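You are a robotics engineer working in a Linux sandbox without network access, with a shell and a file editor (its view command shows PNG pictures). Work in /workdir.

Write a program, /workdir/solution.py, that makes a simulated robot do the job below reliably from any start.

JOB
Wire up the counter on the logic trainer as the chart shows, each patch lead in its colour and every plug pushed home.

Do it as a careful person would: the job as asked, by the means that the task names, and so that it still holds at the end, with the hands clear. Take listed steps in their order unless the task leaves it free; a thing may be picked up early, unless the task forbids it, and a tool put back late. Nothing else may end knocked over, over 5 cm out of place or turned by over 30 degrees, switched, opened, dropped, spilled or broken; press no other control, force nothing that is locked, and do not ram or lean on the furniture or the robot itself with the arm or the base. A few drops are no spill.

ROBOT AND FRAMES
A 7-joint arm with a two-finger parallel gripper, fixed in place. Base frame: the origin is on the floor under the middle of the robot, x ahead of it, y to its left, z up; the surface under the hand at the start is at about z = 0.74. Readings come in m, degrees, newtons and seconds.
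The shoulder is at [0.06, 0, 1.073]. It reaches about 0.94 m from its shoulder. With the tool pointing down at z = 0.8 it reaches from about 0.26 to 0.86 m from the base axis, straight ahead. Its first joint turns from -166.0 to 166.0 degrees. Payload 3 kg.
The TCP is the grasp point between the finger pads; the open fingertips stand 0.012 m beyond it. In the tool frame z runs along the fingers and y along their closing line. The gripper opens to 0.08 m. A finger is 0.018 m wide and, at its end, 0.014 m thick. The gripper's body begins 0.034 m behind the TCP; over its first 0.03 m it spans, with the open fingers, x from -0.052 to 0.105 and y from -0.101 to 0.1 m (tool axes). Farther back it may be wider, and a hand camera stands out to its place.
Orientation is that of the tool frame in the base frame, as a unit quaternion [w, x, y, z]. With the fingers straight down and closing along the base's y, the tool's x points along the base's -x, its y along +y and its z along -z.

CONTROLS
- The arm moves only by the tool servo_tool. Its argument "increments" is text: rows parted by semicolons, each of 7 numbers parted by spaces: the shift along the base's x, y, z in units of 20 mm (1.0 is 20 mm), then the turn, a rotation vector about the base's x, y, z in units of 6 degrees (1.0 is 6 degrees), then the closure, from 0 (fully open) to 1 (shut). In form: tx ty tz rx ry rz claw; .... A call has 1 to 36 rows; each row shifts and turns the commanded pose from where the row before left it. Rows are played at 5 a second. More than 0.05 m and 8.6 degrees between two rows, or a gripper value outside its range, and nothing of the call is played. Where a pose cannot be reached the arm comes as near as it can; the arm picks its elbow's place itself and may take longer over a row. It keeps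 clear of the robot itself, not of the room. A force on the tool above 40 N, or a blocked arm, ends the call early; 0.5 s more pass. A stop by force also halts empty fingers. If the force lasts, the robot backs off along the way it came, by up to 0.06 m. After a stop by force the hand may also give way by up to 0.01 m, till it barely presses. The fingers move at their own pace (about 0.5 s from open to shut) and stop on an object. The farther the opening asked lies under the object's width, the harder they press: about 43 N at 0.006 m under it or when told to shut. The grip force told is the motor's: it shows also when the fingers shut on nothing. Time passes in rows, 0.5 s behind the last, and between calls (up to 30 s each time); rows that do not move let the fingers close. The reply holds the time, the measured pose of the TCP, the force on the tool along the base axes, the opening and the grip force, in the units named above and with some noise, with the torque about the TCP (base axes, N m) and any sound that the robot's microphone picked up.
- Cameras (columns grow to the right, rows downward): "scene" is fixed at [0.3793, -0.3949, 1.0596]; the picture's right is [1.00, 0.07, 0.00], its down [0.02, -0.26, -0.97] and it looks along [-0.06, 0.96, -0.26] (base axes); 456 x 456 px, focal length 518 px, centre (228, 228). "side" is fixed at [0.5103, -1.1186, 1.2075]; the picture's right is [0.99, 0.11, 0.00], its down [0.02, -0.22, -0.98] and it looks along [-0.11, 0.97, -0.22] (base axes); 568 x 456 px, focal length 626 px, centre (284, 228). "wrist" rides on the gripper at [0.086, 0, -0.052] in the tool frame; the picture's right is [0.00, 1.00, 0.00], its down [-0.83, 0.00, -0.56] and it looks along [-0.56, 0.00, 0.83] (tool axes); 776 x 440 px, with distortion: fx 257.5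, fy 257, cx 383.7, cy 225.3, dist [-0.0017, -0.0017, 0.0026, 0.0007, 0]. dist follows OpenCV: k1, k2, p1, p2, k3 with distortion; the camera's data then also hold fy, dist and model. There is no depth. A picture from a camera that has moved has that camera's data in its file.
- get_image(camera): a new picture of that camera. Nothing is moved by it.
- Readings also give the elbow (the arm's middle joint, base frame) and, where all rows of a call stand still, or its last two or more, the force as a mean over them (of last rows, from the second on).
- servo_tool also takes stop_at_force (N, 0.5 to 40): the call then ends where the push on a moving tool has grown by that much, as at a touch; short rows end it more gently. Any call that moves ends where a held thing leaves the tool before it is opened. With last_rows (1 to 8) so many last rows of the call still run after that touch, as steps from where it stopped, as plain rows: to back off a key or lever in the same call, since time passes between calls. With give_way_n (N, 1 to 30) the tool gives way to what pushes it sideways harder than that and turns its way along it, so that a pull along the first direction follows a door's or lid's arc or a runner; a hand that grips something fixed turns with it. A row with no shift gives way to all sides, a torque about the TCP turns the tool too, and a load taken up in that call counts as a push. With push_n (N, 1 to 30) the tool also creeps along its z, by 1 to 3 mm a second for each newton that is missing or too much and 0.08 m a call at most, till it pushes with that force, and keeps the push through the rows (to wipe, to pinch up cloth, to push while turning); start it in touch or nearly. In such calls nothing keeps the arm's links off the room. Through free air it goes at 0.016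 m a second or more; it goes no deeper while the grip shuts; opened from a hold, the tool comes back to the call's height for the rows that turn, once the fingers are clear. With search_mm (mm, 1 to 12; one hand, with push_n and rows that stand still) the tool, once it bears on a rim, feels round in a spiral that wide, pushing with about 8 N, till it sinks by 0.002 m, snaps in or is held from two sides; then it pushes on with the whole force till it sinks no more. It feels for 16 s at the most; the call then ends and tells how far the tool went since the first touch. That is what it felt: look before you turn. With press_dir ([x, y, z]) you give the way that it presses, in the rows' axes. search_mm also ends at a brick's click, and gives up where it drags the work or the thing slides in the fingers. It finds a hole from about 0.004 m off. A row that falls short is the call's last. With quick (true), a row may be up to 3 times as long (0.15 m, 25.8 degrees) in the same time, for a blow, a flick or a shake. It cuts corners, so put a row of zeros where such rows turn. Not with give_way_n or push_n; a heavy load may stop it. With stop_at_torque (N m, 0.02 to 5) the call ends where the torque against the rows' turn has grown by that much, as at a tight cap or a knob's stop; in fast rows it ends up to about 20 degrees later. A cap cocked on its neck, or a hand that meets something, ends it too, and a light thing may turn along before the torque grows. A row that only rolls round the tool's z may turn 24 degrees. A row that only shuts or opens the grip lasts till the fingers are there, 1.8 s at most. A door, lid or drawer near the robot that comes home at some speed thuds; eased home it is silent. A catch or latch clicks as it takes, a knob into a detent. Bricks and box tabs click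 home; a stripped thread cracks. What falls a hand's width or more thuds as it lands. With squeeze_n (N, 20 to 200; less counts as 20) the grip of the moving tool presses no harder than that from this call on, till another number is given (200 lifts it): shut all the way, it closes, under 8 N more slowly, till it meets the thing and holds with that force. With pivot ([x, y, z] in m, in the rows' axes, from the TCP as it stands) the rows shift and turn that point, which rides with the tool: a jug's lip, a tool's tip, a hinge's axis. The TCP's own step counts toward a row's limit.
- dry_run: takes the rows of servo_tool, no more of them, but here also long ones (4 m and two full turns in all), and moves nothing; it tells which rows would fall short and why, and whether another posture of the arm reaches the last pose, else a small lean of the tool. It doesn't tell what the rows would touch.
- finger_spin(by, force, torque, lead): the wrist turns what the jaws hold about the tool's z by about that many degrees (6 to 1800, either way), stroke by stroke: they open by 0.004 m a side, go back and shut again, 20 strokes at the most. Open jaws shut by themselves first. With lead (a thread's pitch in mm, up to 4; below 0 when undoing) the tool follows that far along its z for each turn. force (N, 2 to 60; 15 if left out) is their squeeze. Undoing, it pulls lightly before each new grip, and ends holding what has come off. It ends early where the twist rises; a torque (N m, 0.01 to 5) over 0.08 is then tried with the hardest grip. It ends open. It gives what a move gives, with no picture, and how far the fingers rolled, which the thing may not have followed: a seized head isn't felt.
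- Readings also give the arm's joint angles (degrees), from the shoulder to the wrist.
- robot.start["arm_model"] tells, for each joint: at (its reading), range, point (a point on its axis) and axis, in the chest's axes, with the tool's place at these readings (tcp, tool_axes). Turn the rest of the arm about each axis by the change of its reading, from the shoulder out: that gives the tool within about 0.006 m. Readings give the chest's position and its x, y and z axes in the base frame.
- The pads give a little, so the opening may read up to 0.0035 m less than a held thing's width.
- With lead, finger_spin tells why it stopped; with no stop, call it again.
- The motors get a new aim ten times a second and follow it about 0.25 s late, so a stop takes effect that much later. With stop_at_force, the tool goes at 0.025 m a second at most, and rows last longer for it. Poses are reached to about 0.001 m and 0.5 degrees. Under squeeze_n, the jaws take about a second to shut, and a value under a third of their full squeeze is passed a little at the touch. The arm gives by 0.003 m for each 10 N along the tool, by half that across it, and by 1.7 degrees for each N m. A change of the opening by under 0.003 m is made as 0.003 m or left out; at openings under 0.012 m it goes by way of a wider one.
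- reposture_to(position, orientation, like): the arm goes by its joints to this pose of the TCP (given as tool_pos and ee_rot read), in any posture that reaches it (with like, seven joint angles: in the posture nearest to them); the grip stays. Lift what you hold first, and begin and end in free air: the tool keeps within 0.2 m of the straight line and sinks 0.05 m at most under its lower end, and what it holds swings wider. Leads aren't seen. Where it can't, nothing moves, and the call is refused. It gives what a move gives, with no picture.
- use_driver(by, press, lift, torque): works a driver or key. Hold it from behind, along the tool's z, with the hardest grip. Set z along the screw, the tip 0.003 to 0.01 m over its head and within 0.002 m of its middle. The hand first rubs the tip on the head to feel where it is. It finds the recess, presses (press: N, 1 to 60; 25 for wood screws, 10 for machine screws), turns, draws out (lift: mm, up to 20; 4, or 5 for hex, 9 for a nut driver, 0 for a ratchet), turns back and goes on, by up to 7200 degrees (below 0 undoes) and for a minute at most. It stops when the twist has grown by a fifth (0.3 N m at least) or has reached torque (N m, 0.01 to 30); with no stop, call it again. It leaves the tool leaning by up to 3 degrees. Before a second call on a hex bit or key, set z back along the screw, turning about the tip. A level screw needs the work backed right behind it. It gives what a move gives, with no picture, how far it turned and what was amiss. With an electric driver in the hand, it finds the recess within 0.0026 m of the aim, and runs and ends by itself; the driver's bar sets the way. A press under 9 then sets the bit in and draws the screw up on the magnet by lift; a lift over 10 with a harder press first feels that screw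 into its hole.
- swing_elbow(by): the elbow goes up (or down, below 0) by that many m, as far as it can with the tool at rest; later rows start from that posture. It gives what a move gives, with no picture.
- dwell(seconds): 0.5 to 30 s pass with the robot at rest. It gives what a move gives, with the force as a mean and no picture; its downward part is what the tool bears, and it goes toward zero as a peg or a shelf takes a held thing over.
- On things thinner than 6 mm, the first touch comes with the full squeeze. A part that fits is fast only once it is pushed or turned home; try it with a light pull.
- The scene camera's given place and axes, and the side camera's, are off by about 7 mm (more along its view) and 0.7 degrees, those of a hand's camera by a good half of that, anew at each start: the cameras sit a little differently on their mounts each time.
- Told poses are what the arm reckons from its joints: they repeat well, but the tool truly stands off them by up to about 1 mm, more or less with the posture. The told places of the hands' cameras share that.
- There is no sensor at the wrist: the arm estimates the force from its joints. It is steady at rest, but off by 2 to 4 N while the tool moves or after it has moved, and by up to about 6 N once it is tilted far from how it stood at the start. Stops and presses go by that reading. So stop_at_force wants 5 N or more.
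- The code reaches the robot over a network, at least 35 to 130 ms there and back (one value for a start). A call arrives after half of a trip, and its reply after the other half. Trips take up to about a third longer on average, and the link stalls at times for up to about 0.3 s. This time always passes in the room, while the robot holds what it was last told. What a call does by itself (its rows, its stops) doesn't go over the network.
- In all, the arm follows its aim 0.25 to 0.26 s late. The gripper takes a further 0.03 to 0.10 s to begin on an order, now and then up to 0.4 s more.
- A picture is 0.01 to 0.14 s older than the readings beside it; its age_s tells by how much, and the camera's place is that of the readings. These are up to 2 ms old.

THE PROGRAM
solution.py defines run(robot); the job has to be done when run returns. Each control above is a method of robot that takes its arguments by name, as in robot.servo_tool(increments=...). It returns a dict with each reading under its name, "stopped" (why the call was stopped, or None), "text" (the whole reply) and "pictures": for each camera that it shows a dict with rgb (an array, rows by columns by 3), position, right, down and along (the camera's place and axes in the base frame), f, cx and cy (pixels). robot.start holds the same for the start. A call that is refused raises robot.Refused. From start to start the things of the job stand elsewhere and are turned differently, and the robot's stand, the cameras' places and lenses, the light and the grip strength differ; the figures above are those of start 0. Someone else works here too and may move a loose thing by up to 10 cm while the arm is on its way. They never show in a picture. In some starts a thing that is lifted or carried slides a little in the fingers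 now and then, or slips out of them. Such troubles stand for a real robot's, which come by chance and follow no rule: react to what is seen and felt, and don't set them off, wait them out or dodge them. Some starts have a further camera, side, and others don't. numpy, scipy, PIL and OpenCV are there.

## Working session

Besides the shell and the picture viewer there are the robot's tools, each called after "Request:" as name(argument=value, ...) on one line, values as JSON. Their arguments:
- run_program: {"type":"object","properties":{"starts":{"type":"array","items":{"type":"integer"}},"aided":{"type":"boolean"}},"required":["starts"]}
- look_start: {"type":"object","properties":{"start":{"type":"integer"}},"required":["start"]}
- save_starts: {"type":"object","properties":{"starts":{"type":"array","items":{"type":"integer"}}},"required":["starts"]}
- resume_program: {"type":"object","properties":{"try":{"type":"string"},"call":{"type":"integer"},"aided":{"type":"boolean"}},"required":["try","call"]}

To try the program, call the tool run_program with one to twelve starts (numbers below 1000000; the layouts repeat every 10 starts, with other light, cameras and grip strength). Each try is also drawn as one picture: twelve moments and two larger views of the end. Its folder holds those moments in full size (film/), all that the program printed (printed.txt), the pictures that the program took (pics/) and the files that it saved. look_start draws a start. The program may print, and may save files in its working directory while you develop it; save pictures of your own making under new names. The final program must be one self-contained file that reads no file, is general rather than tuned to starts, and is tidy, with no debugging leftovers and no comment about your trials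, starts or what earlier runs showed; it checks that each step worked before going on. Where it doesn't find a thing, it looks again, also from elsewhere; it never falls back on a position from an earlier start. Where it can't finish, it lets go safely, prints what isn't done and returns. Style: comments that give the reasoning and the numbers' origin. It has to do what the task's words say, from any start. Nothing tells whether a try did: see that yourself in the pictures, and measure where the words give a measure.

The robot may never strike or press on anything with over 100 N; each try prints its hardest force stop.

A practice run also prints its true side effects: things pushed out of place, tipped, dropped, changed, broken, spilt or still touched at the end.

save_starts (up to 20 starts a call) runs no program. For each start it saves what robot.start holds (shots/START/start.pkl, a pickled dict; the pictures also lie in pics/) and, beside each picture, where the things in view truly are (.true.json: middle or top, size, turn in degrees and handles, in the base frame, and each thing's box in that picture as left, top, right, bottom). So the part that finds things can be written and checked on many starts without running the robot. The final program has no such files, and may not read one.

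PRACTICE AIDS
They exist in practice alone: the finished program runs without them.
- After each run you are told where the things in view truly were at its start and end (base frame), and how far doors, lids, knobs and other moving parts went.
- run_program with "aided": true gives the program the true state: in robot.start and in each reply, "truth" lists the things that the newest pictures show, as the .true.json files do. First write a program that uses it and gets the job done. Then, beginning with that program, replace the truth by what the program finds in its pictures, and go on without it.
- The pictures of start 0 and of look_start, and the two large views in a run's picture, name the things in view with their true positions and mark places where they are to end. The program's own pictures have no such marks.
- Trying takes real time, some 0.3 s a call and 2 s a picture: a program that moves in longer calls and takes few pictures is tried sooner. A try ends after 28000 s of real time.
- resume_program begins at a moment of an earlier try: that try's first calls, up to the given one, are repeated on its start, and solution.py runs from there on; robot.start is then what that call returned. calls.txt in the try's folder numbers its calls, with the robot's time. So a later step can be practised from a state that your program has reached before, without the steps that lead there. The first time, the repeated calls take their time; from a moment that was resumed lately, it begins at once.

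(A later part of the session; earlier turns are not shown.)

Request:
run_program(starts=[115,116,117,118,119,120,121,122,123,124])

```text
start 115: the program ran to its end; ended at 1280 s after 630 calls; force stops 0; side effects: none; picture: runs/034_start115/film.png
truly, at the start (base frame, m): white patch lead middle [0.397, 0.318, 0.742]; white patch plug middle [0.304, 0.319, 0.746], turned -80.0 degrees; white patch plug middle [0.31, 0.284, 0.746], turned -80.0 degrees; black patch lead middle [0.175, 0.787, 0.749]; black patch plug middle [0.097, 0.771, 0.746], turned -34.0 degrees; black patch plug middle [0.127, 0.75, 0.746], turned -34.0 degrees; red patch lead middle [0.098, 0.724, 0.743]; red patch plug middle [0.019, 0.675, 0.746], turned -46.0 degrees; red patch plug middle [0.044, 0.648, 0.746], turned -46.0 degrees; yellow patch lead middle [0.493, 0.492, 0.742]; yellow patch plug middle [0.4, 0.498, 0.746], turned -83.0 degrees; yellow patch plug middle [0.404, 0.463, 0.746], turned -83.0 degrees; green patch lead middle [0.061, 0.611, 0.742]; green patch plug middle [0.071, 0.519, 0.746], turned 17.0 degrees; green patch plug middle [0.105, 0.53, 0.746], turned 17.0 degrees; blue patch lead middle [0.28, 0.319, 0.742]
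truly, at the end (base frame, m): white patch lead middle [0.228, 0.672, 0.854]; white patch plug middle [0.194, 0.715, 0.785], turned -101.0 degrees; white patch plug middle [0.233, 0.677, 0.785], turned 34.0 degrees; black patch lead middle [0.143, 0.647, 0.821]; black patch plug middle [0.188, 0.631, 0.785], turned 5.0 degrees; black patch plug middle [0.124, 0.644, 0.785], turned 150.0 degrees; red patch lead middle [0.239, 0.566, 0.81]; red patch plug middle [0.264, 0.646, 0.785], turned 1.0 degrees; red patch plug middle [0.289, 0.482, 0.785], turned 29.0 degrees; yellow patch lead middle [0.298, 0.568, 0.819]; yellow patch plug middle [0.268, 0.502, 0.785], turned -7.0 degrees; yellow patch plug middle [0.241, 0.623, 0.785], turned -77.0 degrees; green patch lead middle [0.267, 0.577, 0.81]; green patch plug middle [0.218, 0.599, 0.785], turned -74.0 degrees; green patch plug middle [0.248, 0.522, 0.785], turned 77.0 degrees; blue patch lead middle [0.225, 0.593, 0.808]
yellow plug for Q2: it does not go home

start 116: the program ran to its end; ended at 1107 s after 566 calls; force stops 1, the hardest at 40 N; side effects: none; picture: runs/034_start116/film.png
truly, at the start (base frame, m): white patch lead middle [0.645, 0.312, 0.742]; white patch plug middle [0.555, 0.29, 0.746], turned -65.0 degrees; white patch plug middle [0.57, 0.257, 0.746], turned -65.0 degrees; black patch lead middle [0.317, 0.753, 0.744]; black patch plug middle [0.245, 0.694, 0.746], turned -40.0 degrees; black patch plug middle [0.273, 0.671, 0.746], turned -40.0 degrees; red patch lead middle [0.246, 0.73, 0.742]; red patch plug middle [0.155, 0.709, 0.746], turned -66.0 degrees; red patch plug middle [0.169, 0.676, 0.746], turned -66.0 degrees; yellow patch lead middle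 [0.599, 0.437, 0.742]; yellow patch plug middle [0.514, 0.398, 0.746], turned -54.0 degrees; yellow patch plug middle [0.535, 0.369, 0.746], turned -54.0 degrees; green patch lead middle [0.145, 0.581, 0.742]; green patch plug middle [0.212, 0.517, 0.746], turned 57.0 degrees; green patch plug middle [0.231, 0.547, 0.746], turned 57.0 degrees; blue patch lead middle [0.31, 0.356, 0.742]
truly, at the end (base frame, m): white patch lead middle [0.42, 0.661, 0.856]; white patch plug middle [0.376, 0.664, 0.785], turned -105.0 degrees; white patch plug middle [0.41, 0.622, 0.785], turned 70.0 degrees; black patch lead middle [0.297, 0.603, 0.814]; black patch plug middle [0.36, 0.582, 0.785], turned 39.0 degrees; black patch plug middle [0.298, 0.602, 0.785], turned -13.0 degrees; red patch lead middle [0.477, 0.501, 0.817]; red patch plug middle [0.442, 0.421, 0.785], turned -32.0 degrees; red patch plug middle [0.438, 0.587, 0.785], turned -2.0 degrees; yellow patch lead middle [0.461, 0.507, 0.82]; yellow patch plug middle [0.424, 0.444, 0.785], turned -30.0 degrees; yellow patch plug middle [0.412, 0.567, 0.785], turned 28.0 degrees; green patch lead middle [0.429, 0.521, 0.809]; green patch plug middle [0.386, 0.546, 0.785], turned 168.0 degrees; green patch plug middle [0.406, 0.466, 0.785], turned 67.0 degrees; blue patch lead middle [0.409, 0.53, 0.818]
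yellow lead: something lies under the fingers

start 117: the program ran to its end; ended at 1148 s after 567 calls; force stops 1, the hardest at 40 N; side effects: none; picture: runs/034_start117/film.png
truly, at the start (base frame, m): white patch lead middle [0.537, 0.262, 0.742]; white patch plug middle [0.445, 0.253, 0.746], turned -73.0 degrees; white patch plug middle [0.455, 0.219, 0.746], turned -73.0 degrees; black patch lead middle [0.124, 0.663, 0.742]; black patch plug middle [0.085, 0.578, 0.746], turned -14.0 degrees; black patch plug middle [0.12, 0.57, 0.746], turned -14.0 degrees; red patch lead middle [0.207, 0.811, 0.742]; red patch plug middle [0.117, 0.786, 0.746], turned -64.0 degrees; red patch plug middle [0.133, 0.754, 0.746], turned -64.0 degrees; yellow patch lead middle [0.461, 0.337, 0.742]; yellow patch plug middle [0.377, 0.298, 0.746], turned -54.0 degrees; yellow patch plug middle [0.398, 0.269, 0.746], turned -54.0 degrees; green patch lead middle [0.08, 0.495, 0.742]; green patch plug middle [0.161, 0.449, 0.746], turned 71.0 degrees; green patch plug middle [0.172, 0.483, 0.746], turned 71.0 degrees; blue patch lead middle [0.344, 0.306, 0.742]
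truly, at the end (base frame, m): white patch lead middle [0.328, 0.63, 0.837]; white patch plug middle [0.278, 0.622, 0.785], turned -98.0 degrees; white patch plug middle [0.318, 0.586, 0.785], turned 100.0 degrees; black patch lead middle [0.226, 0.564, 0.807]; black patch plug middle [0.275, 0.539, 0.785], turned 74.0 degrees; black patch plug middle [0.211, 0.548, 0.785], turned -4.0 degrees; red patch lead middle [0.405, 0.478, 0.824]; red patch plug middle [0.382, 0.393, 0.785], turned 2.0 degrees; red patch plug middle [0.351, 0.556, 0.785], turned -39.0 degrees; yellow patch lead middle [0.387, 0.482, 0.828]; yellow patch plug middle [0.361, 0.412, 0.785], turned -25.0 degrees; yellow patch plug middle [0.329, 0.532, 0.785], turned 38.0 degrees; green patch lead middle [0.356, 0.489, 0.81]; green patch plug middle [0.307, 0.507, 0.785], turned -91.0 degrees; green patch plug middle [0.339, 0.432, 0.785], turned 80.0 degrees; blue patch lead middle [0.338, 0.487, 0.817]

start 118: the program ran to its end; ended at 1079 s after 544 calls; force stops 1, the hardest at 40 N; side effects: none; picture: runs/034_start118/film.png
truly, at the start (base frame, m): white patch lead middle [0.477, 0.359, 0.743]; white patch plug middle [0.405, 0.3, 0.746], turned -39.0 degrees; white patch plug middle [0.434, 0.277, 0.746], turned -39.0 degrees; black patch lead middle [0.199, 0.757, 0.742]; black patch plug middle [0.129, 0.706, 0.746], turned -36.0 degrees; black patch plug middle [0.158, 0.685, 0.746], turned -36.0 degrees; red patch lead middle [0.112, 0.702, 0.742]; red patch plug middle [0.065, 0.635, 0.746], turned -45.0 degrees; red patch plug middle [0.09, 0.61, 0.746], turned -45.0 degrees; yellow patch lead middle [0.497, 0.496, 0.742]; yellow patch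 plug middle [0.436, 0.424, 0.746], turned -21.0 degrees; yellow patch plug middle [0.469, 0.411, 0.746], turned -21.0 degrees; green patch lead middle [0.025, 0.541, 0.742]; green patch plug middle [0.112, 0.507, 0.746], turned 80.0 degrees; green patch plug middle [0.118, 0.543, 0.746], turned 80.0 degrees; blue patch lead middle [0.366, 0.324, 0.742]
truly, at the end (base frame, m): white patch lead middle [0.276, 0.624, 0.852]; white patch plug middle [0.244, 0.669, 0.785], turned -104.0 degrees; white patch plug middle [0.281, 0.629, 0.785], turned 52.0 degrees; black patch lead middle [0.178, 0.593, 0.822]; black patch plug middle [0.234, 0.586, 0.785], turned 112.0 degrees; black patch plug middle [0.171, 0.601, 0.785], turned -55.0 degrees; red patch lead middle [0.348, 0.513, 0.826]; red patch plug middle [0.327, 0.431, 0.785], turned 85.0 degrees; red patch plug middle [0.311, 0.596, 0.785], turned 3.0 degrees; yellow patch lead middle [0.34, 0.523, 0.837]; yellow patch plug middle [0.307, 0.452, 0.785], turned -23.0 degrees; yellow patch plug middle [0.287, 0.574, 0.785], turned 29.0 degrees; green patch lead middle [0.311, 0.526, 0.809]; green patch plug middle [0.262, 0.552, 0.785], turned -84.0 degrees; green patch plug middle [0.288, 0.474, 0.785], turned 58.0 degrees; blue patch lead middle [0.286, 0.542, 0.826]

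start 119: the program ran to its end; ended at 1403 s after 695 calls; force stops 1, the hardest at 40 N; side effects: none; picture: runs/034_start119/film.png
truly, at the start (base frame, m): white patch lead middle [0.623, 0.265, 0.742]; white patch plug middle [0.53, 0.259, 0.746], turned -75.0 degrees; white patch plug middle [0.54, 0.224, 0.746], turned -75.0 degrees; black patch lead middle [0.271, 0.713, 0.742]; black patch plug middle [0.203, 0.649, 0.746], turned -36.0 degrees; black patch plug middle [0.232, 0.628, 0.746], turned -36.0 degrees; red patch lead middle [0.15, 0.656, 0.742]; red patch plug middle [0.059, 0.634, 0.746], turned -65.0 degrees; red patch plug middle [0.075, 0.601, 0.746], turned -65.0 degrees; yellow patch lead middle [0.573, 0.425, 0.742]; yellow patch plug middle [0.506, 0.371, 0.746], turned -31.0 degrees; yellow patch plug middle [0.537, 0.353, 0.746], turned -31.0 degrees; green patch lead middle [0.136, 0.491, 0.742]; green patch plug middle [0.213, 0.44, 0.746], turned 68.0 degrees; green patch plug middle [0.227, 0.473, 0.746], turned 68.0 degrees; blue patch lead middle [0.358, 0.301, 0.742]
truly, at the end (base frame, m): white patch lead middle [0.37, 0.583, 0.853]; white patch plug middle [0.338, 0.627, 0.785], turned -106.0 degrees; white patch plug middle [0.373, 0.586, 0.785], turned 44.0 degrees; black patch lead middle [0.278, 0.589, 0.809]; black patch plug middle [0.324, 0.545, 0.785], turned -25.0 degrees; black patch plug middle [0.261, 0.563, 0.785], turned -35.0 degrees; red patch lead middle [0.408, 0.451, 0.811]; red patch plug middle [0.41, 0.386, 0.785], turned -154.0 degrees; red patch plug middle [0.401, 0.552, 0.785], turned 93.0 degrees; yellow patch lead middle [0.351, 0.49, 0.811]; yellow patch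 plug middle [0.392, 0.409, 0.785], turned -9.0 degrees; yellow patch plug middle [0.376, 0.531, 0.785], turned 37.0 degrees; green patch lead middle [0.398, 0.48, 0.808]; green patch plug middle [0.351, 0.51, 0.785], turned -92.0 degrees; green patch plug middle [0.373, 0.431, 0.785], turned 52.0 degrees; blue patch lead middle [0.377, 0.488, 0.814]
red lead: the plug lies too near to something
red lead: the plug lies too near to something

start 120: the program ran to its end; ended at 1340 s after 656 calls; force stops 0; side effects: none; picture: runs/034_start120/film.png
truly, at the start (base frame, m): white patch lead middle [0.444, 0.257, 0.742]; white patch plug middle [0.381, 0.189, 0.746], turned -32.0 degrees; white patch plug middle [0.411, 0.17, 0.746], turned -32.0 degrees; black patch lead middle [0.271, 0.685, 0.742]; black patch plug middle [0.204, 0.625, 0.746], turned -28.0 degrees; black patch plug middle [0.236, 0.608, 0.746], turned -28.0 degrees; red patch lead middle [0.179, 0.688, 0.742]; red patch plug middle [0.089, 0.666, 0.746], turned -65.0 degrees; red patch plug middle [0.104, 0.633, 0.746], turned -65.0 degrees; yellow patch lead middle [0.562, 0.406, 0.742]; yellow patch plug middle [0.486, 0.353, 0.746], turned -45.0 degrees; yellow patch plug middle [0.512, 0.328, 0.746], turned -45.0 degrees; green patch lead middle [0.083, 0.481, 0.742]; green patch plug middle [0.16, 0.429, 0.746], turned 67.0 degrees; green patch plug middle [0.174, 0.462, 0.746], turned 67.0 degrees; blue patch lead middle [0.331, 0.258, 0.742]
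truly, at the end (base frame, m): white patch lead middle [0.343, 0.533, 0.849]; white patch plug middle [0.312, 0.58, 0.785], turned -103.0 degrees; white patch plug middle [0.35, 0.542, 0.785], turned 36.0 degrees; black patch lead middle [0.277, 0.533, 0.823]; black patch plug middle [0.304, 0.497, 0.785], turned 95.0 degrees; black patch plug middle [0.241, 0.509, 0.785], turned 150.0 degrees; red patch lead middle [0.431, 0.429, 0.823]; red patch plug middle [0.403, 0.345, 0.785], turned -5.0 degrees; red patch plug middle [0.381, 0.51, 0.785], turned 5.0 degrees; yellow patch lead middle [0.413, 0.434, 0.827]; yellow patch plug middle [0.383, 0.366, 0.785], turned -28.0 degrees; yellow patch plug middle [0.357, 0.487, 0.785], turned 34.0 degrees; green patch lead middle [0.378, 0.442, 0.81]; green patch plug middle [0.334, 0.464, 0.785], turned -164.0 degrees; green patch plug middle [0.363, 0.387, 0.785], turned 57.0 degrees; blue patch lead middle [0.342, 0.456, 0.811]
green plug for Q4: it is not held as it seemed
black plug for OUT: the barrel has slipped from the fingers

start 121: the program ran to its end; ended at 1613 s after 814 calls; force stops 0; side effects: none; picture: runs/034_start121/film.png
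truly, at the start (base frame, m): white patch lead middle [0.509, 0.35, 0.742]; white patch plug middle [0.418, 0.332, 0.746], turned -68.0 degrees; white patch plug middle [0.431, 0.298, 0.746], turned -68.0 degrees; black patch lead middle [0.266, 0.75, 0.742]; black patch plug middle [0.174, 0.748, 0.746], turned -77.0 degrees; black patch plug middle [0.181, 0.713, 0.746], turned -78.0 degrees; red patch lead middle [0.163, 0.77, 0.742]; red patch plug middle [0.071, 0.759, 0.746], turned -74.0 degrees; red patch plug middle [0.081, 0.724, 0.746], turned -74.0 degrees; yellow patch lead middle [0.557, 0.477, 0.742]; yellow patch plug middle [0.47, 0.445, 0.746], turned -59.0 degrees; yellow patch plug middle [0.488, 0.415, 0.746], turned -59.0 degrees; green patch lead middle [0.09, 0.648, 0.742]; green patch plug middle [0.133, 0.566, 0.746], turned 39.0 degrees; green patch plug middle [0.161, 0.589, 0.746], turned 39.0 degrees; blue patch lead middle [0.321, 0.392, 0.742]
truly, at the end (base frame, m): white patch lead middle [0.339, 0.674, 0.849]; white patch plug middle [0.317, 0.726, 0.785], turned -133.0 degrees; white patch plug middle [0.349, 0.682, 0.785], turned 21.0 degrees; black patch lead middle [0.249, 0.616, 0.821]; black patch plug middle [0.297, 0.645, 0.785], turned 85.0 degrees; black patch plug middle [0.236, 0.667, 0.785], turned -175.0 degrees; red patch lead middle [0.408, 0.562, 0.841]; red patch plug middle [0.371, 0.48, 0.786], turned -70.0 degrees; red patch plug middle [0.375, 0.646, 0.785], turned -2.0 degrees; yellow patch lead middle [0.389, 0.573, 0.806]; yellow patch plug middle [0.355, 0.504, 0.785], turned -27.0 degrees; yellow patch plug middle [0.348, 0.627, 0.785], turned 25.0 degrees; green patch lead middle [0.364, 0.556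, 0.809]; green patch plug middle [0.321, 0.608, 0.786], turned -119.0 degrees; green patch plug middle [0.338, 0.527, 0.785], turned 58.0 degrees; blue patch lead middle [0.288, 0.534, 0.799]
blue plug for 8: the barrel has slipped from the fingers
red plug for 1: it has not met the wall
red lead: the fingers missed the barrel
white plug for SLOW: the barrel has slipped from the fingers
black lead: the plug lies too near to something
black lead: the plug lies too near to something

start 122: the program ran to its end; ended at 1420 s after 692 calls; force stops 0; side effects: none; picture: runs/034_start122/film.png
truly, at the start (base frame, m): white patch lead middle [0.595, 0.304, 0.742]; white patch plug middle [0.528, 0.239, 0.746], turned -35.0 degrees; white patch plug middle [0.558, 0.219, 0.746], turned -35.0 degrees; black patch lead middle [0.258, 0.619, 0.743]; black patch plug middle [0.166, 0.605, 0.746], turned -70.0 degrees; black patch plug middle [0.178, 0.571, 0.746], turned -70.0 degrees; red patch lead middle [0.163, 0.761, 0.742]; red patch plug middle [0.091, 0.702, 0.746], turned -39.0 degrees; red patch plug middle [0.119, 0.679, 0.746], turned -39.0 degrees; yellow patch lead middle [0.623, 0.454, 0.742]; yellow patch plug middle [0.571, 0.413, 0.746], turned -48.0 degrees; yellow patch plug middle [0.596, 0.387, 0.746], turned -48.0 degrees; green patch lead middle [0.157, 0.456, 0.742]; green patch plug middle [0.223, 0.39, 0.746], turned 56.0 degrees; green patch plug middle [0.243, 0.42, 0.746], turned 56.0 degrees; blue patch lead middle [0.414, 0.306, 0.742]
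truly, at the end (base frame, m): white patch lead middle [0.322, 0.604, 0.805]; white patch plug middle [0.334, 0.609, 0.785], turned 139.0 degrees; white patch plug middle [0.369, 0.568, 0.785], turned 50.0 degrees; black patch lead middle [0.262, 0.563, 0.805]; black patch plug middle [0.319, 0.527, 0.785], turned 0.0 degrees; black patch plug middle [0.257, 0.545, 0.785], turned -58.0 degrees; red patch lead middle [0.439, 0.451, 0.836]; red patch plug middle [0.405, 0.368, 0.785], turned -25.0 degrees; red patch plug middle [0.397, 0.534, 0.785], turned -1.0 degrees; yellow patch lead middle [0.394, 0.468, 0.836]; yellow patch plug middle [0.387, 0.39, 0.785], turned 79.0 degrees; yellow patch plug middle [0.372, 0.513, 0.785], turned 42.0 degrees; green patch lead middle [0.394, 0.463, 0.809]; green patch plug middle [0.346, 0.492, 0.785], turned -99.0 degrees; green patch plug middle [0.368, 0.412, 0.785], turned 51.0 degrees; blue patch lead middle [0.371, 0.482, 0.828]
yellow lead: the fingers missed the barrel
yellow plug for 2: it is not held as it seemed
white lead: the plug is not as it seemed
white lead: the plug is not as it seemed
white plug for CLK: the barrel has slipped from the fingers

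start 123: the program ran to its end; ended at 1289 s after 641 calls; force stops 1, the hardest at 40 N; side effects: none; picture: runs/034_start123/film.png
truly, at the start (base frame, m): white patch lead middle [0.648, 0.438, 0.742]; white patch plug middle [0.555, 0.436, 0.746], turned -78.0 degrees; white patch plug middle [0.563, 0.4, 0.746], turned -78.0 degrees; black patch lead middle [0.226, 0.78, 0.742]; black patch plug middle [0.153, 0.754, 0.746], turned -54.0 degrees; black patch plug middle [0.174, 0.725, 0.746], turned -54.0 degrees; red patch lead middle [0.136, 0.749, 0.742]; red patch plug middle [0.099, 0.699, 0.746], turned -69.0 degrees; red patch plug middle [0.112, 0.666, 0.746], turned -69.0 degrees; yellow patch lead middle [0.509, 0.419, 0.742]; yellow patch plug middle [0.437, 0.374, 0.746], turned -63.0 degrees; yellow patch plug middle [0.453, 0.342, 0.746], turned -63.0 degrees; green patch lead middle [0.02, 0.586, 0.742]; green patch plug middle [0.105, 0.549, 0.746], turned 78.0 degrees; green patch plug middle [0.113, 0.584, 0.746], turned 78.0 degrees; blue patch lead middle [0.257, 0.386, 0.742]
truly, at the end (base frame, m): white patch lead middle [0.292, 0.643, 0.852]; white patch plug middle [0.259, 0.687, 0.785], turned -100.0 degrees; white patch plug middle [0.298, 0.65, 0.785], turned 36.0 degrees; black patch lead middle [0.199, 0.624, 0.812]; black patch plug middle [0.254, 0.603, 0.785], turned 29.0 degrees; black patch plug middle [0.191, 0.614, 0.785], turned -27.0 degrees; red patch lead middle [0.373, 0.533, 0.818]; red patch plug middle [0.36, 0.457, 0.785], turned 66.0 degrees; red patch plug middle [0.331, 0.62, 0.785], turned 7.0 degrees; yellow patch lead middle [0.362, 0.536, 0.824]; yellow patch plug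 middle [0.339, 0.477, 0.785], turned 133.0 degrees; yellow patch plug middle [0.308, 0.596, 0.785], turned 42.0 degrees; green patch lead middle [0.317, 0.551, 0.814]; green patch plug middle [0.286, 0.572, 0.785], turned 122.0 degrees; green patch plug middle [0.318, 0.496, 0.785], turned 63.0 degrees; blue patch lead middle [0.257, 0.531, 0.804]
blue lead: something lies under the fingers
blue lead: something lies under the fingers

start 124: the program ran to its end; ended at 1121 s after 569 calls; force stops 2, the hardest at 40 N; side effects: none; picture: runs/034_start124/film.png
truly, at the start (base frame, m): white patch lead middle [0.509, 0.002, 0.742]; white patch plug middle [0.429, 0.048, 0.746], turned -109.0 degrees; white patch plug middle [0.417, 0.015, 0.746], turned -109.0 degrees; black patch lead middle [0.635, 0.498, 0.742]; black patch plug middle [0.544, 0.516, 0.746], turned -90.0 degrees; black patch plug middle [0.544, 0.48, 0.746], turned -90.0 degrees; red patch lead middle [0.495, 0.571, 0.742]; red patch plug middle [0.404, 0.588, 0.746], turned -90.0 degrees; red patch plug middle [0.404, 0.552, 0.746], turned -90.0 degrees; yellow patch lead middle [0.684, 0.105, 0.742]; yellow patch plug middle [0.59, 0.121, 0.746], turned -72.0 degrees; yellow patch plug middle [0.601, 0.087, 0.746], turned -72.0 degrees; green patch lead middle [0.439, 0.458, 0.742]; green patch plug middle [0.395, 0.376, 0.746], turned -17.0 degrees; green patch plug middle [0.429, 0.366, 0.746], turned -17.0 degrees; blue patch lead middle [0.418, 0.088, 0.742]
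truly, at the end (base frame, m): white patch lead middle [0.608, 0.364, 0.852]; white patch plug middle [0.611, 0.418, 0.785], turned -141.0 degrees; white patch plug middle [0.617, 0.365, 0.785], turned -6.0 degrees; black patch lead middle [0.527, 0.419, 0.81]; black patch plug middle [0.553, 0.357, 0.785], turned -34.0 degrees; black patch plug middle [0.512, 0.406, 0.785], turned -69.0 degrees; red patch lead middle [0.605, 0.226, 0.81]; red patch plug middle [0.539, 0.177, 0.785], turned -69.0 degrees; red patch plug middle [0.622, 0.321, 0.785], turned -37.0 degrees; yellow patch lead middle [0.604, 0.245, 0.83]; yellow patch plug middle [0.536, 0.206, 0.785], turned -66.0 degrees; yellow patch plug middle [0.59, 0.317, 0.785], turned 2.0 degrees; green patch lead middle [0.583, 0.263, 0.809]; green patch plug middle [0.557, 0.313, 0.785], turned -129.0 degrees; green patch plug middle [0.532, 0.235, 0.785], turned 18.0 degrees; blue patch lead middle [0.562, 0.299, 0.807]
```

```bash
cd /workdir && for s in 115 116 117 118 119 120 121 122 123 124; do echo "== $s"; cat runs/034_start$s/printed.txt; done; cat dev/endpics.py; ls runs/034_start115 runs/034_start115/film; cmp solution.py dev/solution_034.py && echo same
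```

```text
== 115
yellow plug for Q2: it does not go home
== 116
yellow lead: something lies under the fingers
== 117
== 118
== 119
red lead: the plug lies too near to something
red lead: the plug lies too near to something
== 120
green plug for Q4: it is not held as it seemed
black plug for OUT: the barrel has slipped from the fingers
== 121
blue plug for 8: the barrel has slipped from the fingers
red plug for 1: it has not met the wall
red lead: the fingers missed the barrel
white plug for SLOW: the barrel has slipped from the fingers
black lead: the plug lies too near to something
black lead: the plug lies too near to something
== 122
yellow lead: the fingers missed the barrel
yellow plug for 2: it is not held as it seemed
white lead: the plug is not as it seemed
white lead: the plug is not as it seemed
white plug for CLK: the barrel has slipped from the fingers
== 123
blue lead: something lies under the fingers
blue lead: something lies under the fingers
== 124
# the last check pictures of runs, enlarged
import cv2,glob,numpy as np,sys
num=lambda f:int(f.split('/')[-1].split('_')[0])
rows=[]
for run in sys.argv[1:]:
    fs=sorted(glob.glob(f'/workdir/runs/{run}/pics/*_wrist.png'),key=num)[-3:]
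    a=cv2.imread(fs[1])[70:290,190:600]; b=cv2.imread(fs[0])[130:310,110:450]; 
    a=cv2.resize(a,None,fx=1.9,fy=1.9,interpolation=cv2.INTER_CUBIC); b=cv2.resize(b,(780,a.shape[0]),interpolation=cv2.INTER_CUBIC)
    im=np.hstack([a,b]); im=np.clip(255*(im/255.)**0.75,0,255).astype(np.uint8)
    cv2.putText(im,run,(5,20),0,0.6,(0,255,255),2); rows.append(im)
cv2.imwrite('/workdir/view/out.png',np.vstack(rows))
runs/034_start115:
calls.txt
film
film.png
pics
printed.txt
solution.py

runs/034_start115/film:
00_0s.png
01_70s.png
02_100s.png
03_149s.png
04_223s.png
05_313s.png
06_393s.png
07_549s.png
08_763s.png
09_993s.png
10_1108s.png
11_1280s.png
same
```

View /workdir/runs/034_start115/film.png

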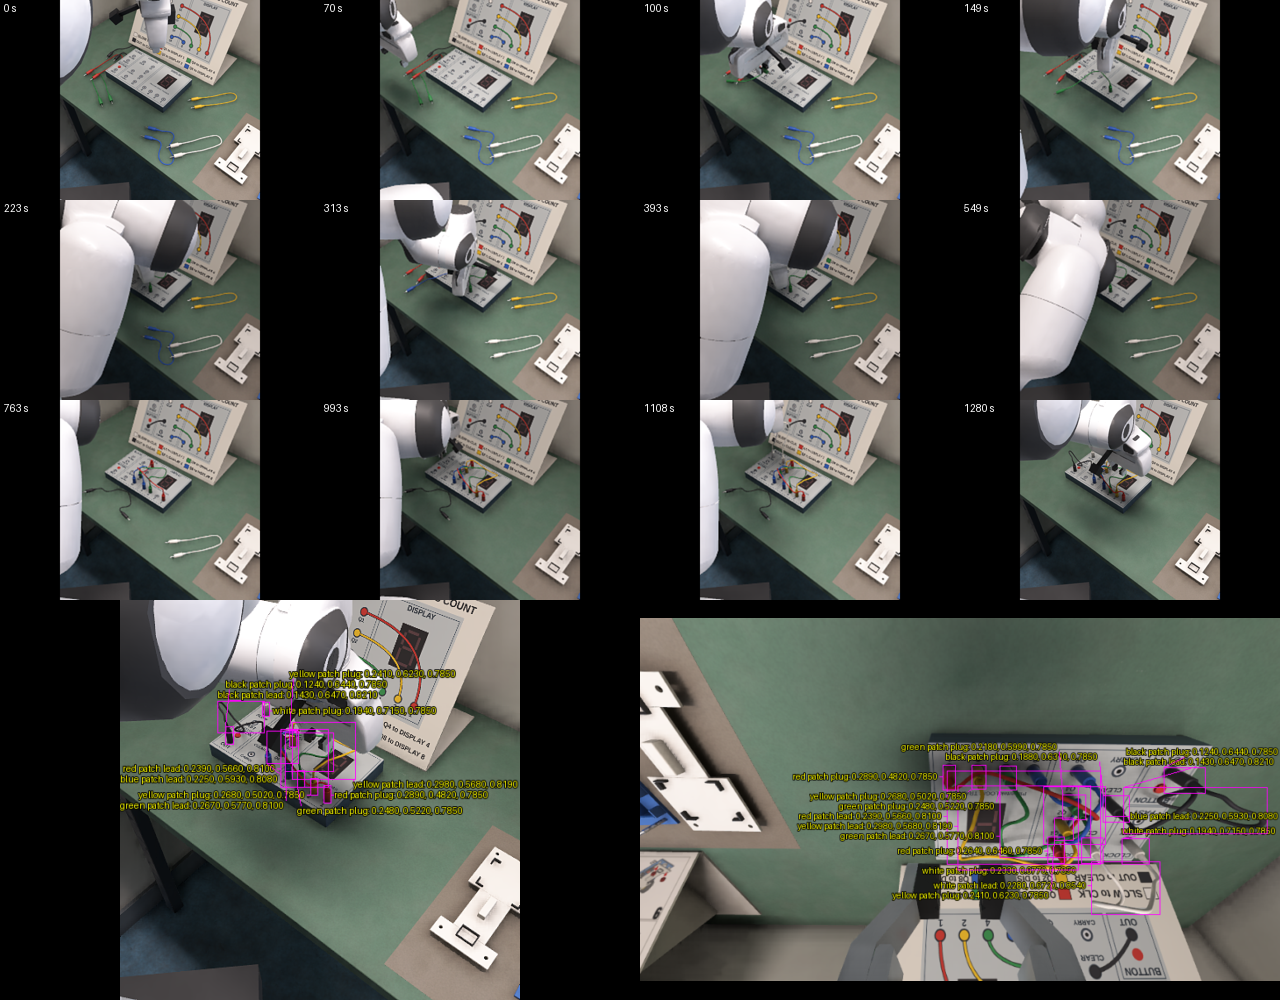

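```bash
cd /workdir && python3 dev/endpics.py 034_start115 034_start116 034_start117 && cp view/out.png view/e1.png && python3 dev/endpics.py 034_start118 034_start119 034_start120 && cp view/out.png view/e2.png && python3 dev/endpics.py 034_start121 034_start122 && cp view/out.png view/e3.png && python3 dev/endpics.py 034_start123 034_start124 && cp view/out.png view/e4.png
```

```text
(no output)
```

View /workdir/view/e1.png

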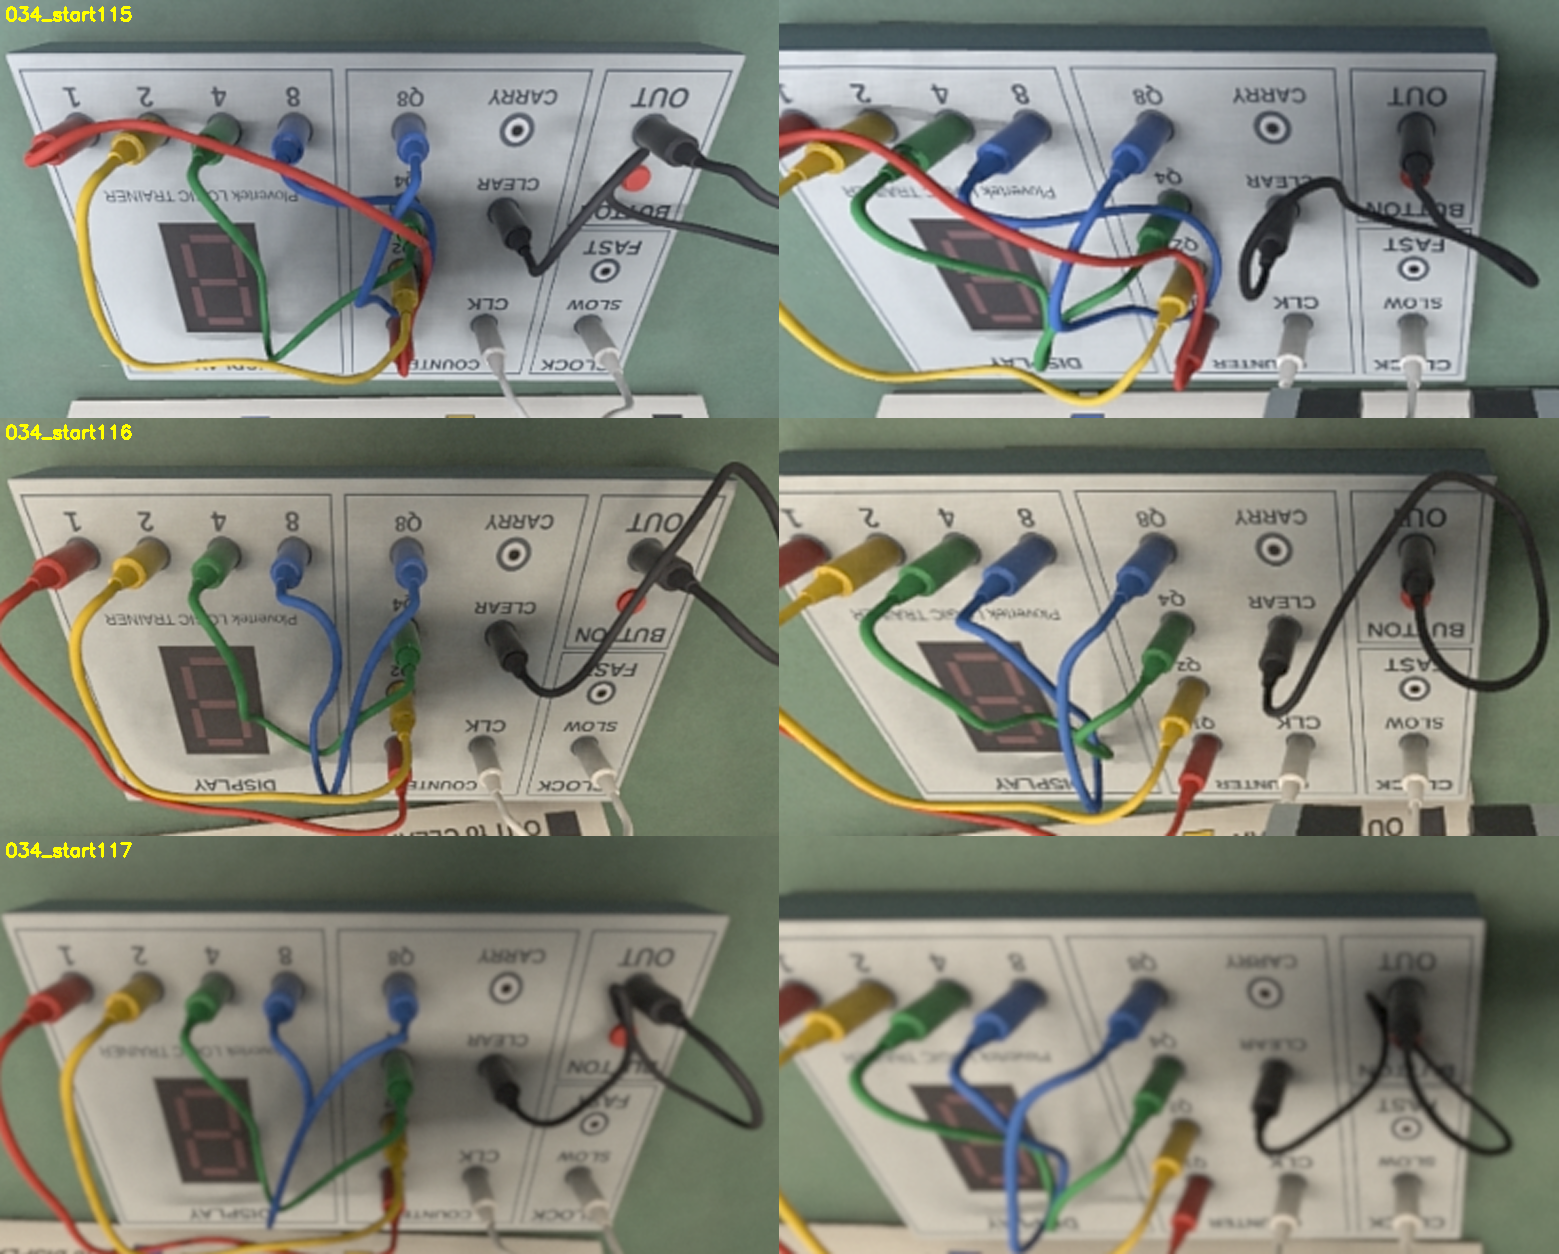

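View /workdir/view/e2.png

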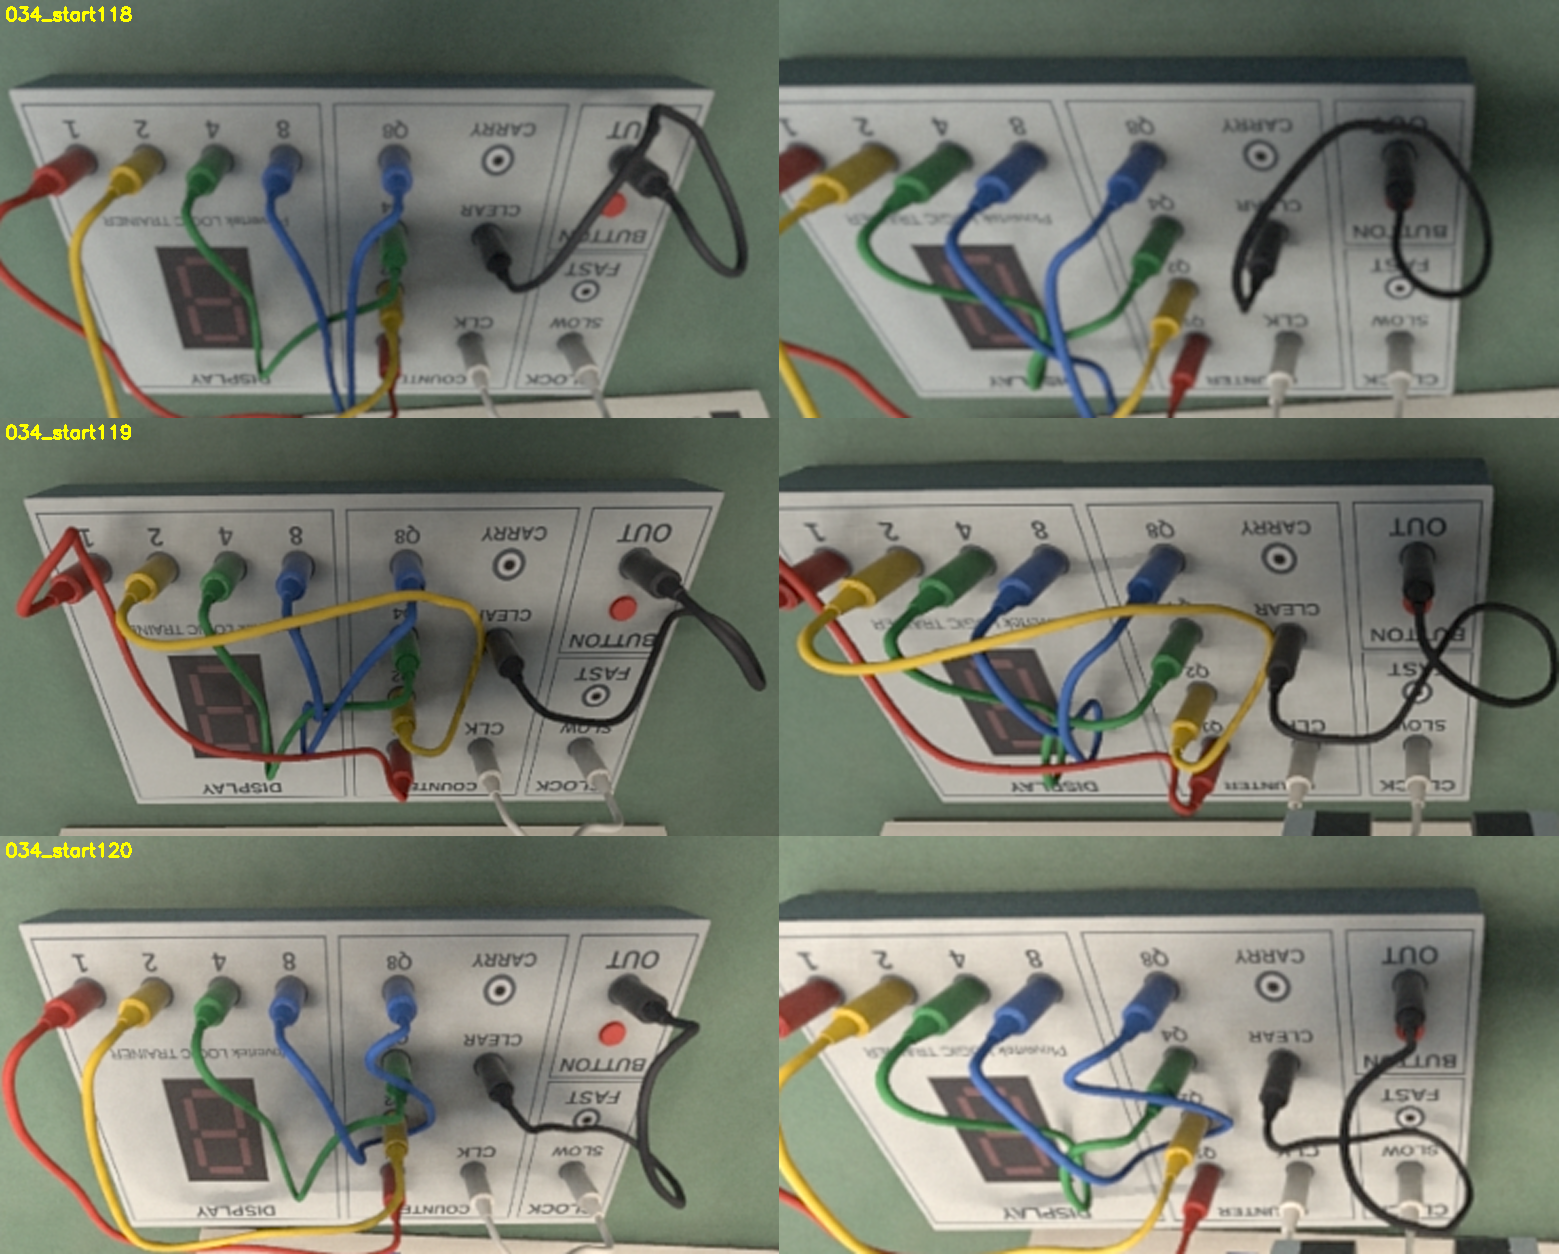

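View /workdir/view/e3.png

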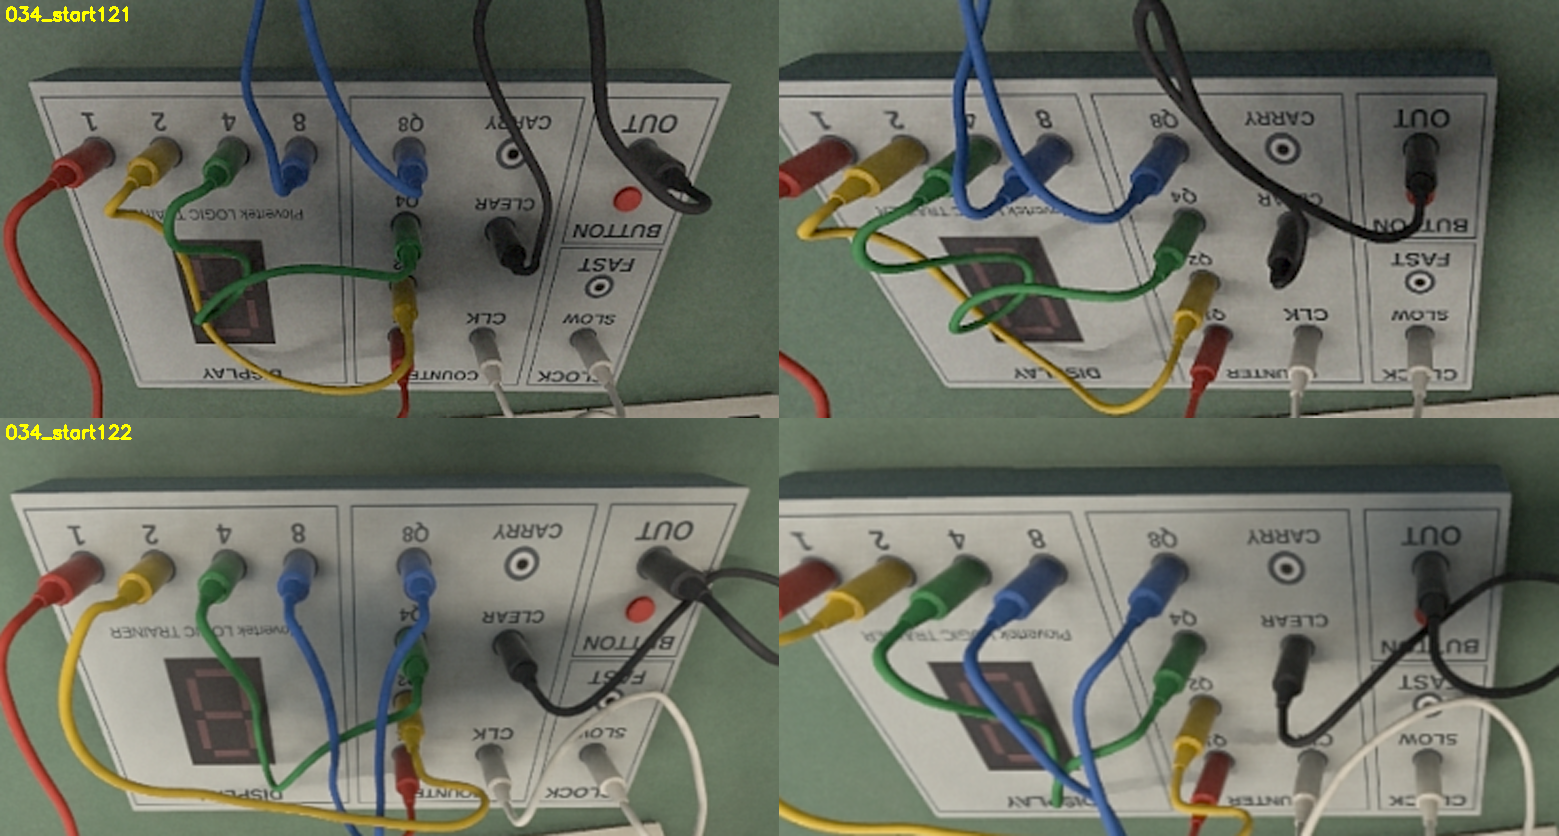

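View /workdir/view/e4.png

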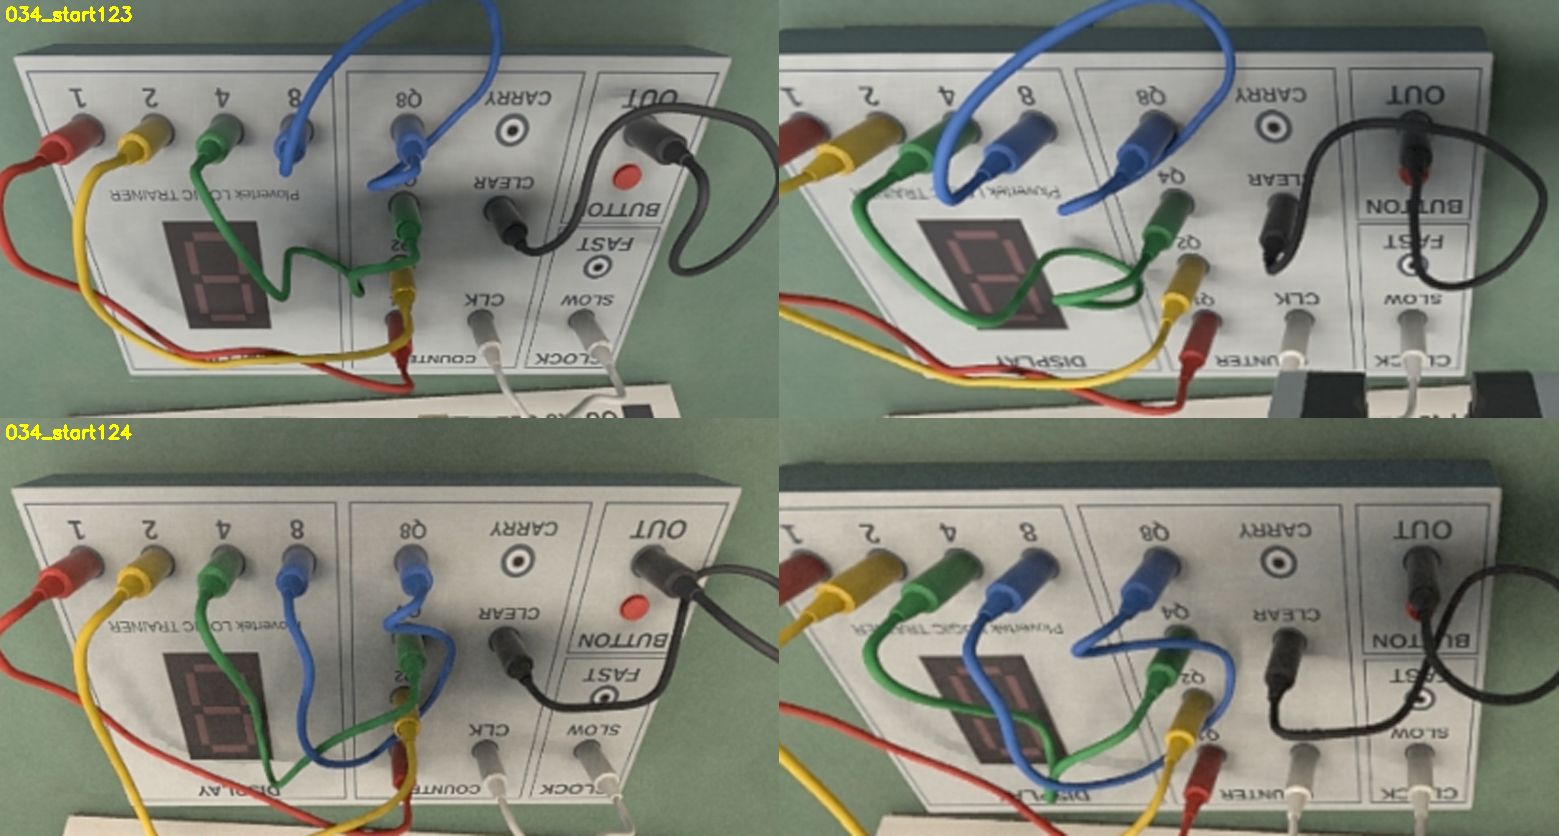

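```bash
cd /workdir && head -5 runs/034_start116/calls.txt | cut -c1-300; for s in 115 116 117 118 119 120 121 122 123 124; do echo "== $s"; grep -n -i -E "thud|40 N|crack|left the|leaves|slip|refus" runs/034_start$s/calls.txt | cut -c1-260 | head -8; done; grep -n -i -E "trial|start [0-9]|earlier run|debug|truth|aided|open\(|imwrite|pickle|TODO" solution.py
```

```text
1 4.9 s reposture_to
2 5.0 s get_image
3 9.8 s servo_tool
4 9.9 s get_image
5 12.1 s servo_tool
== 115
== 116
== 117
== 118
== 119
== 120
== 121
== 122
== 123
== 124
```

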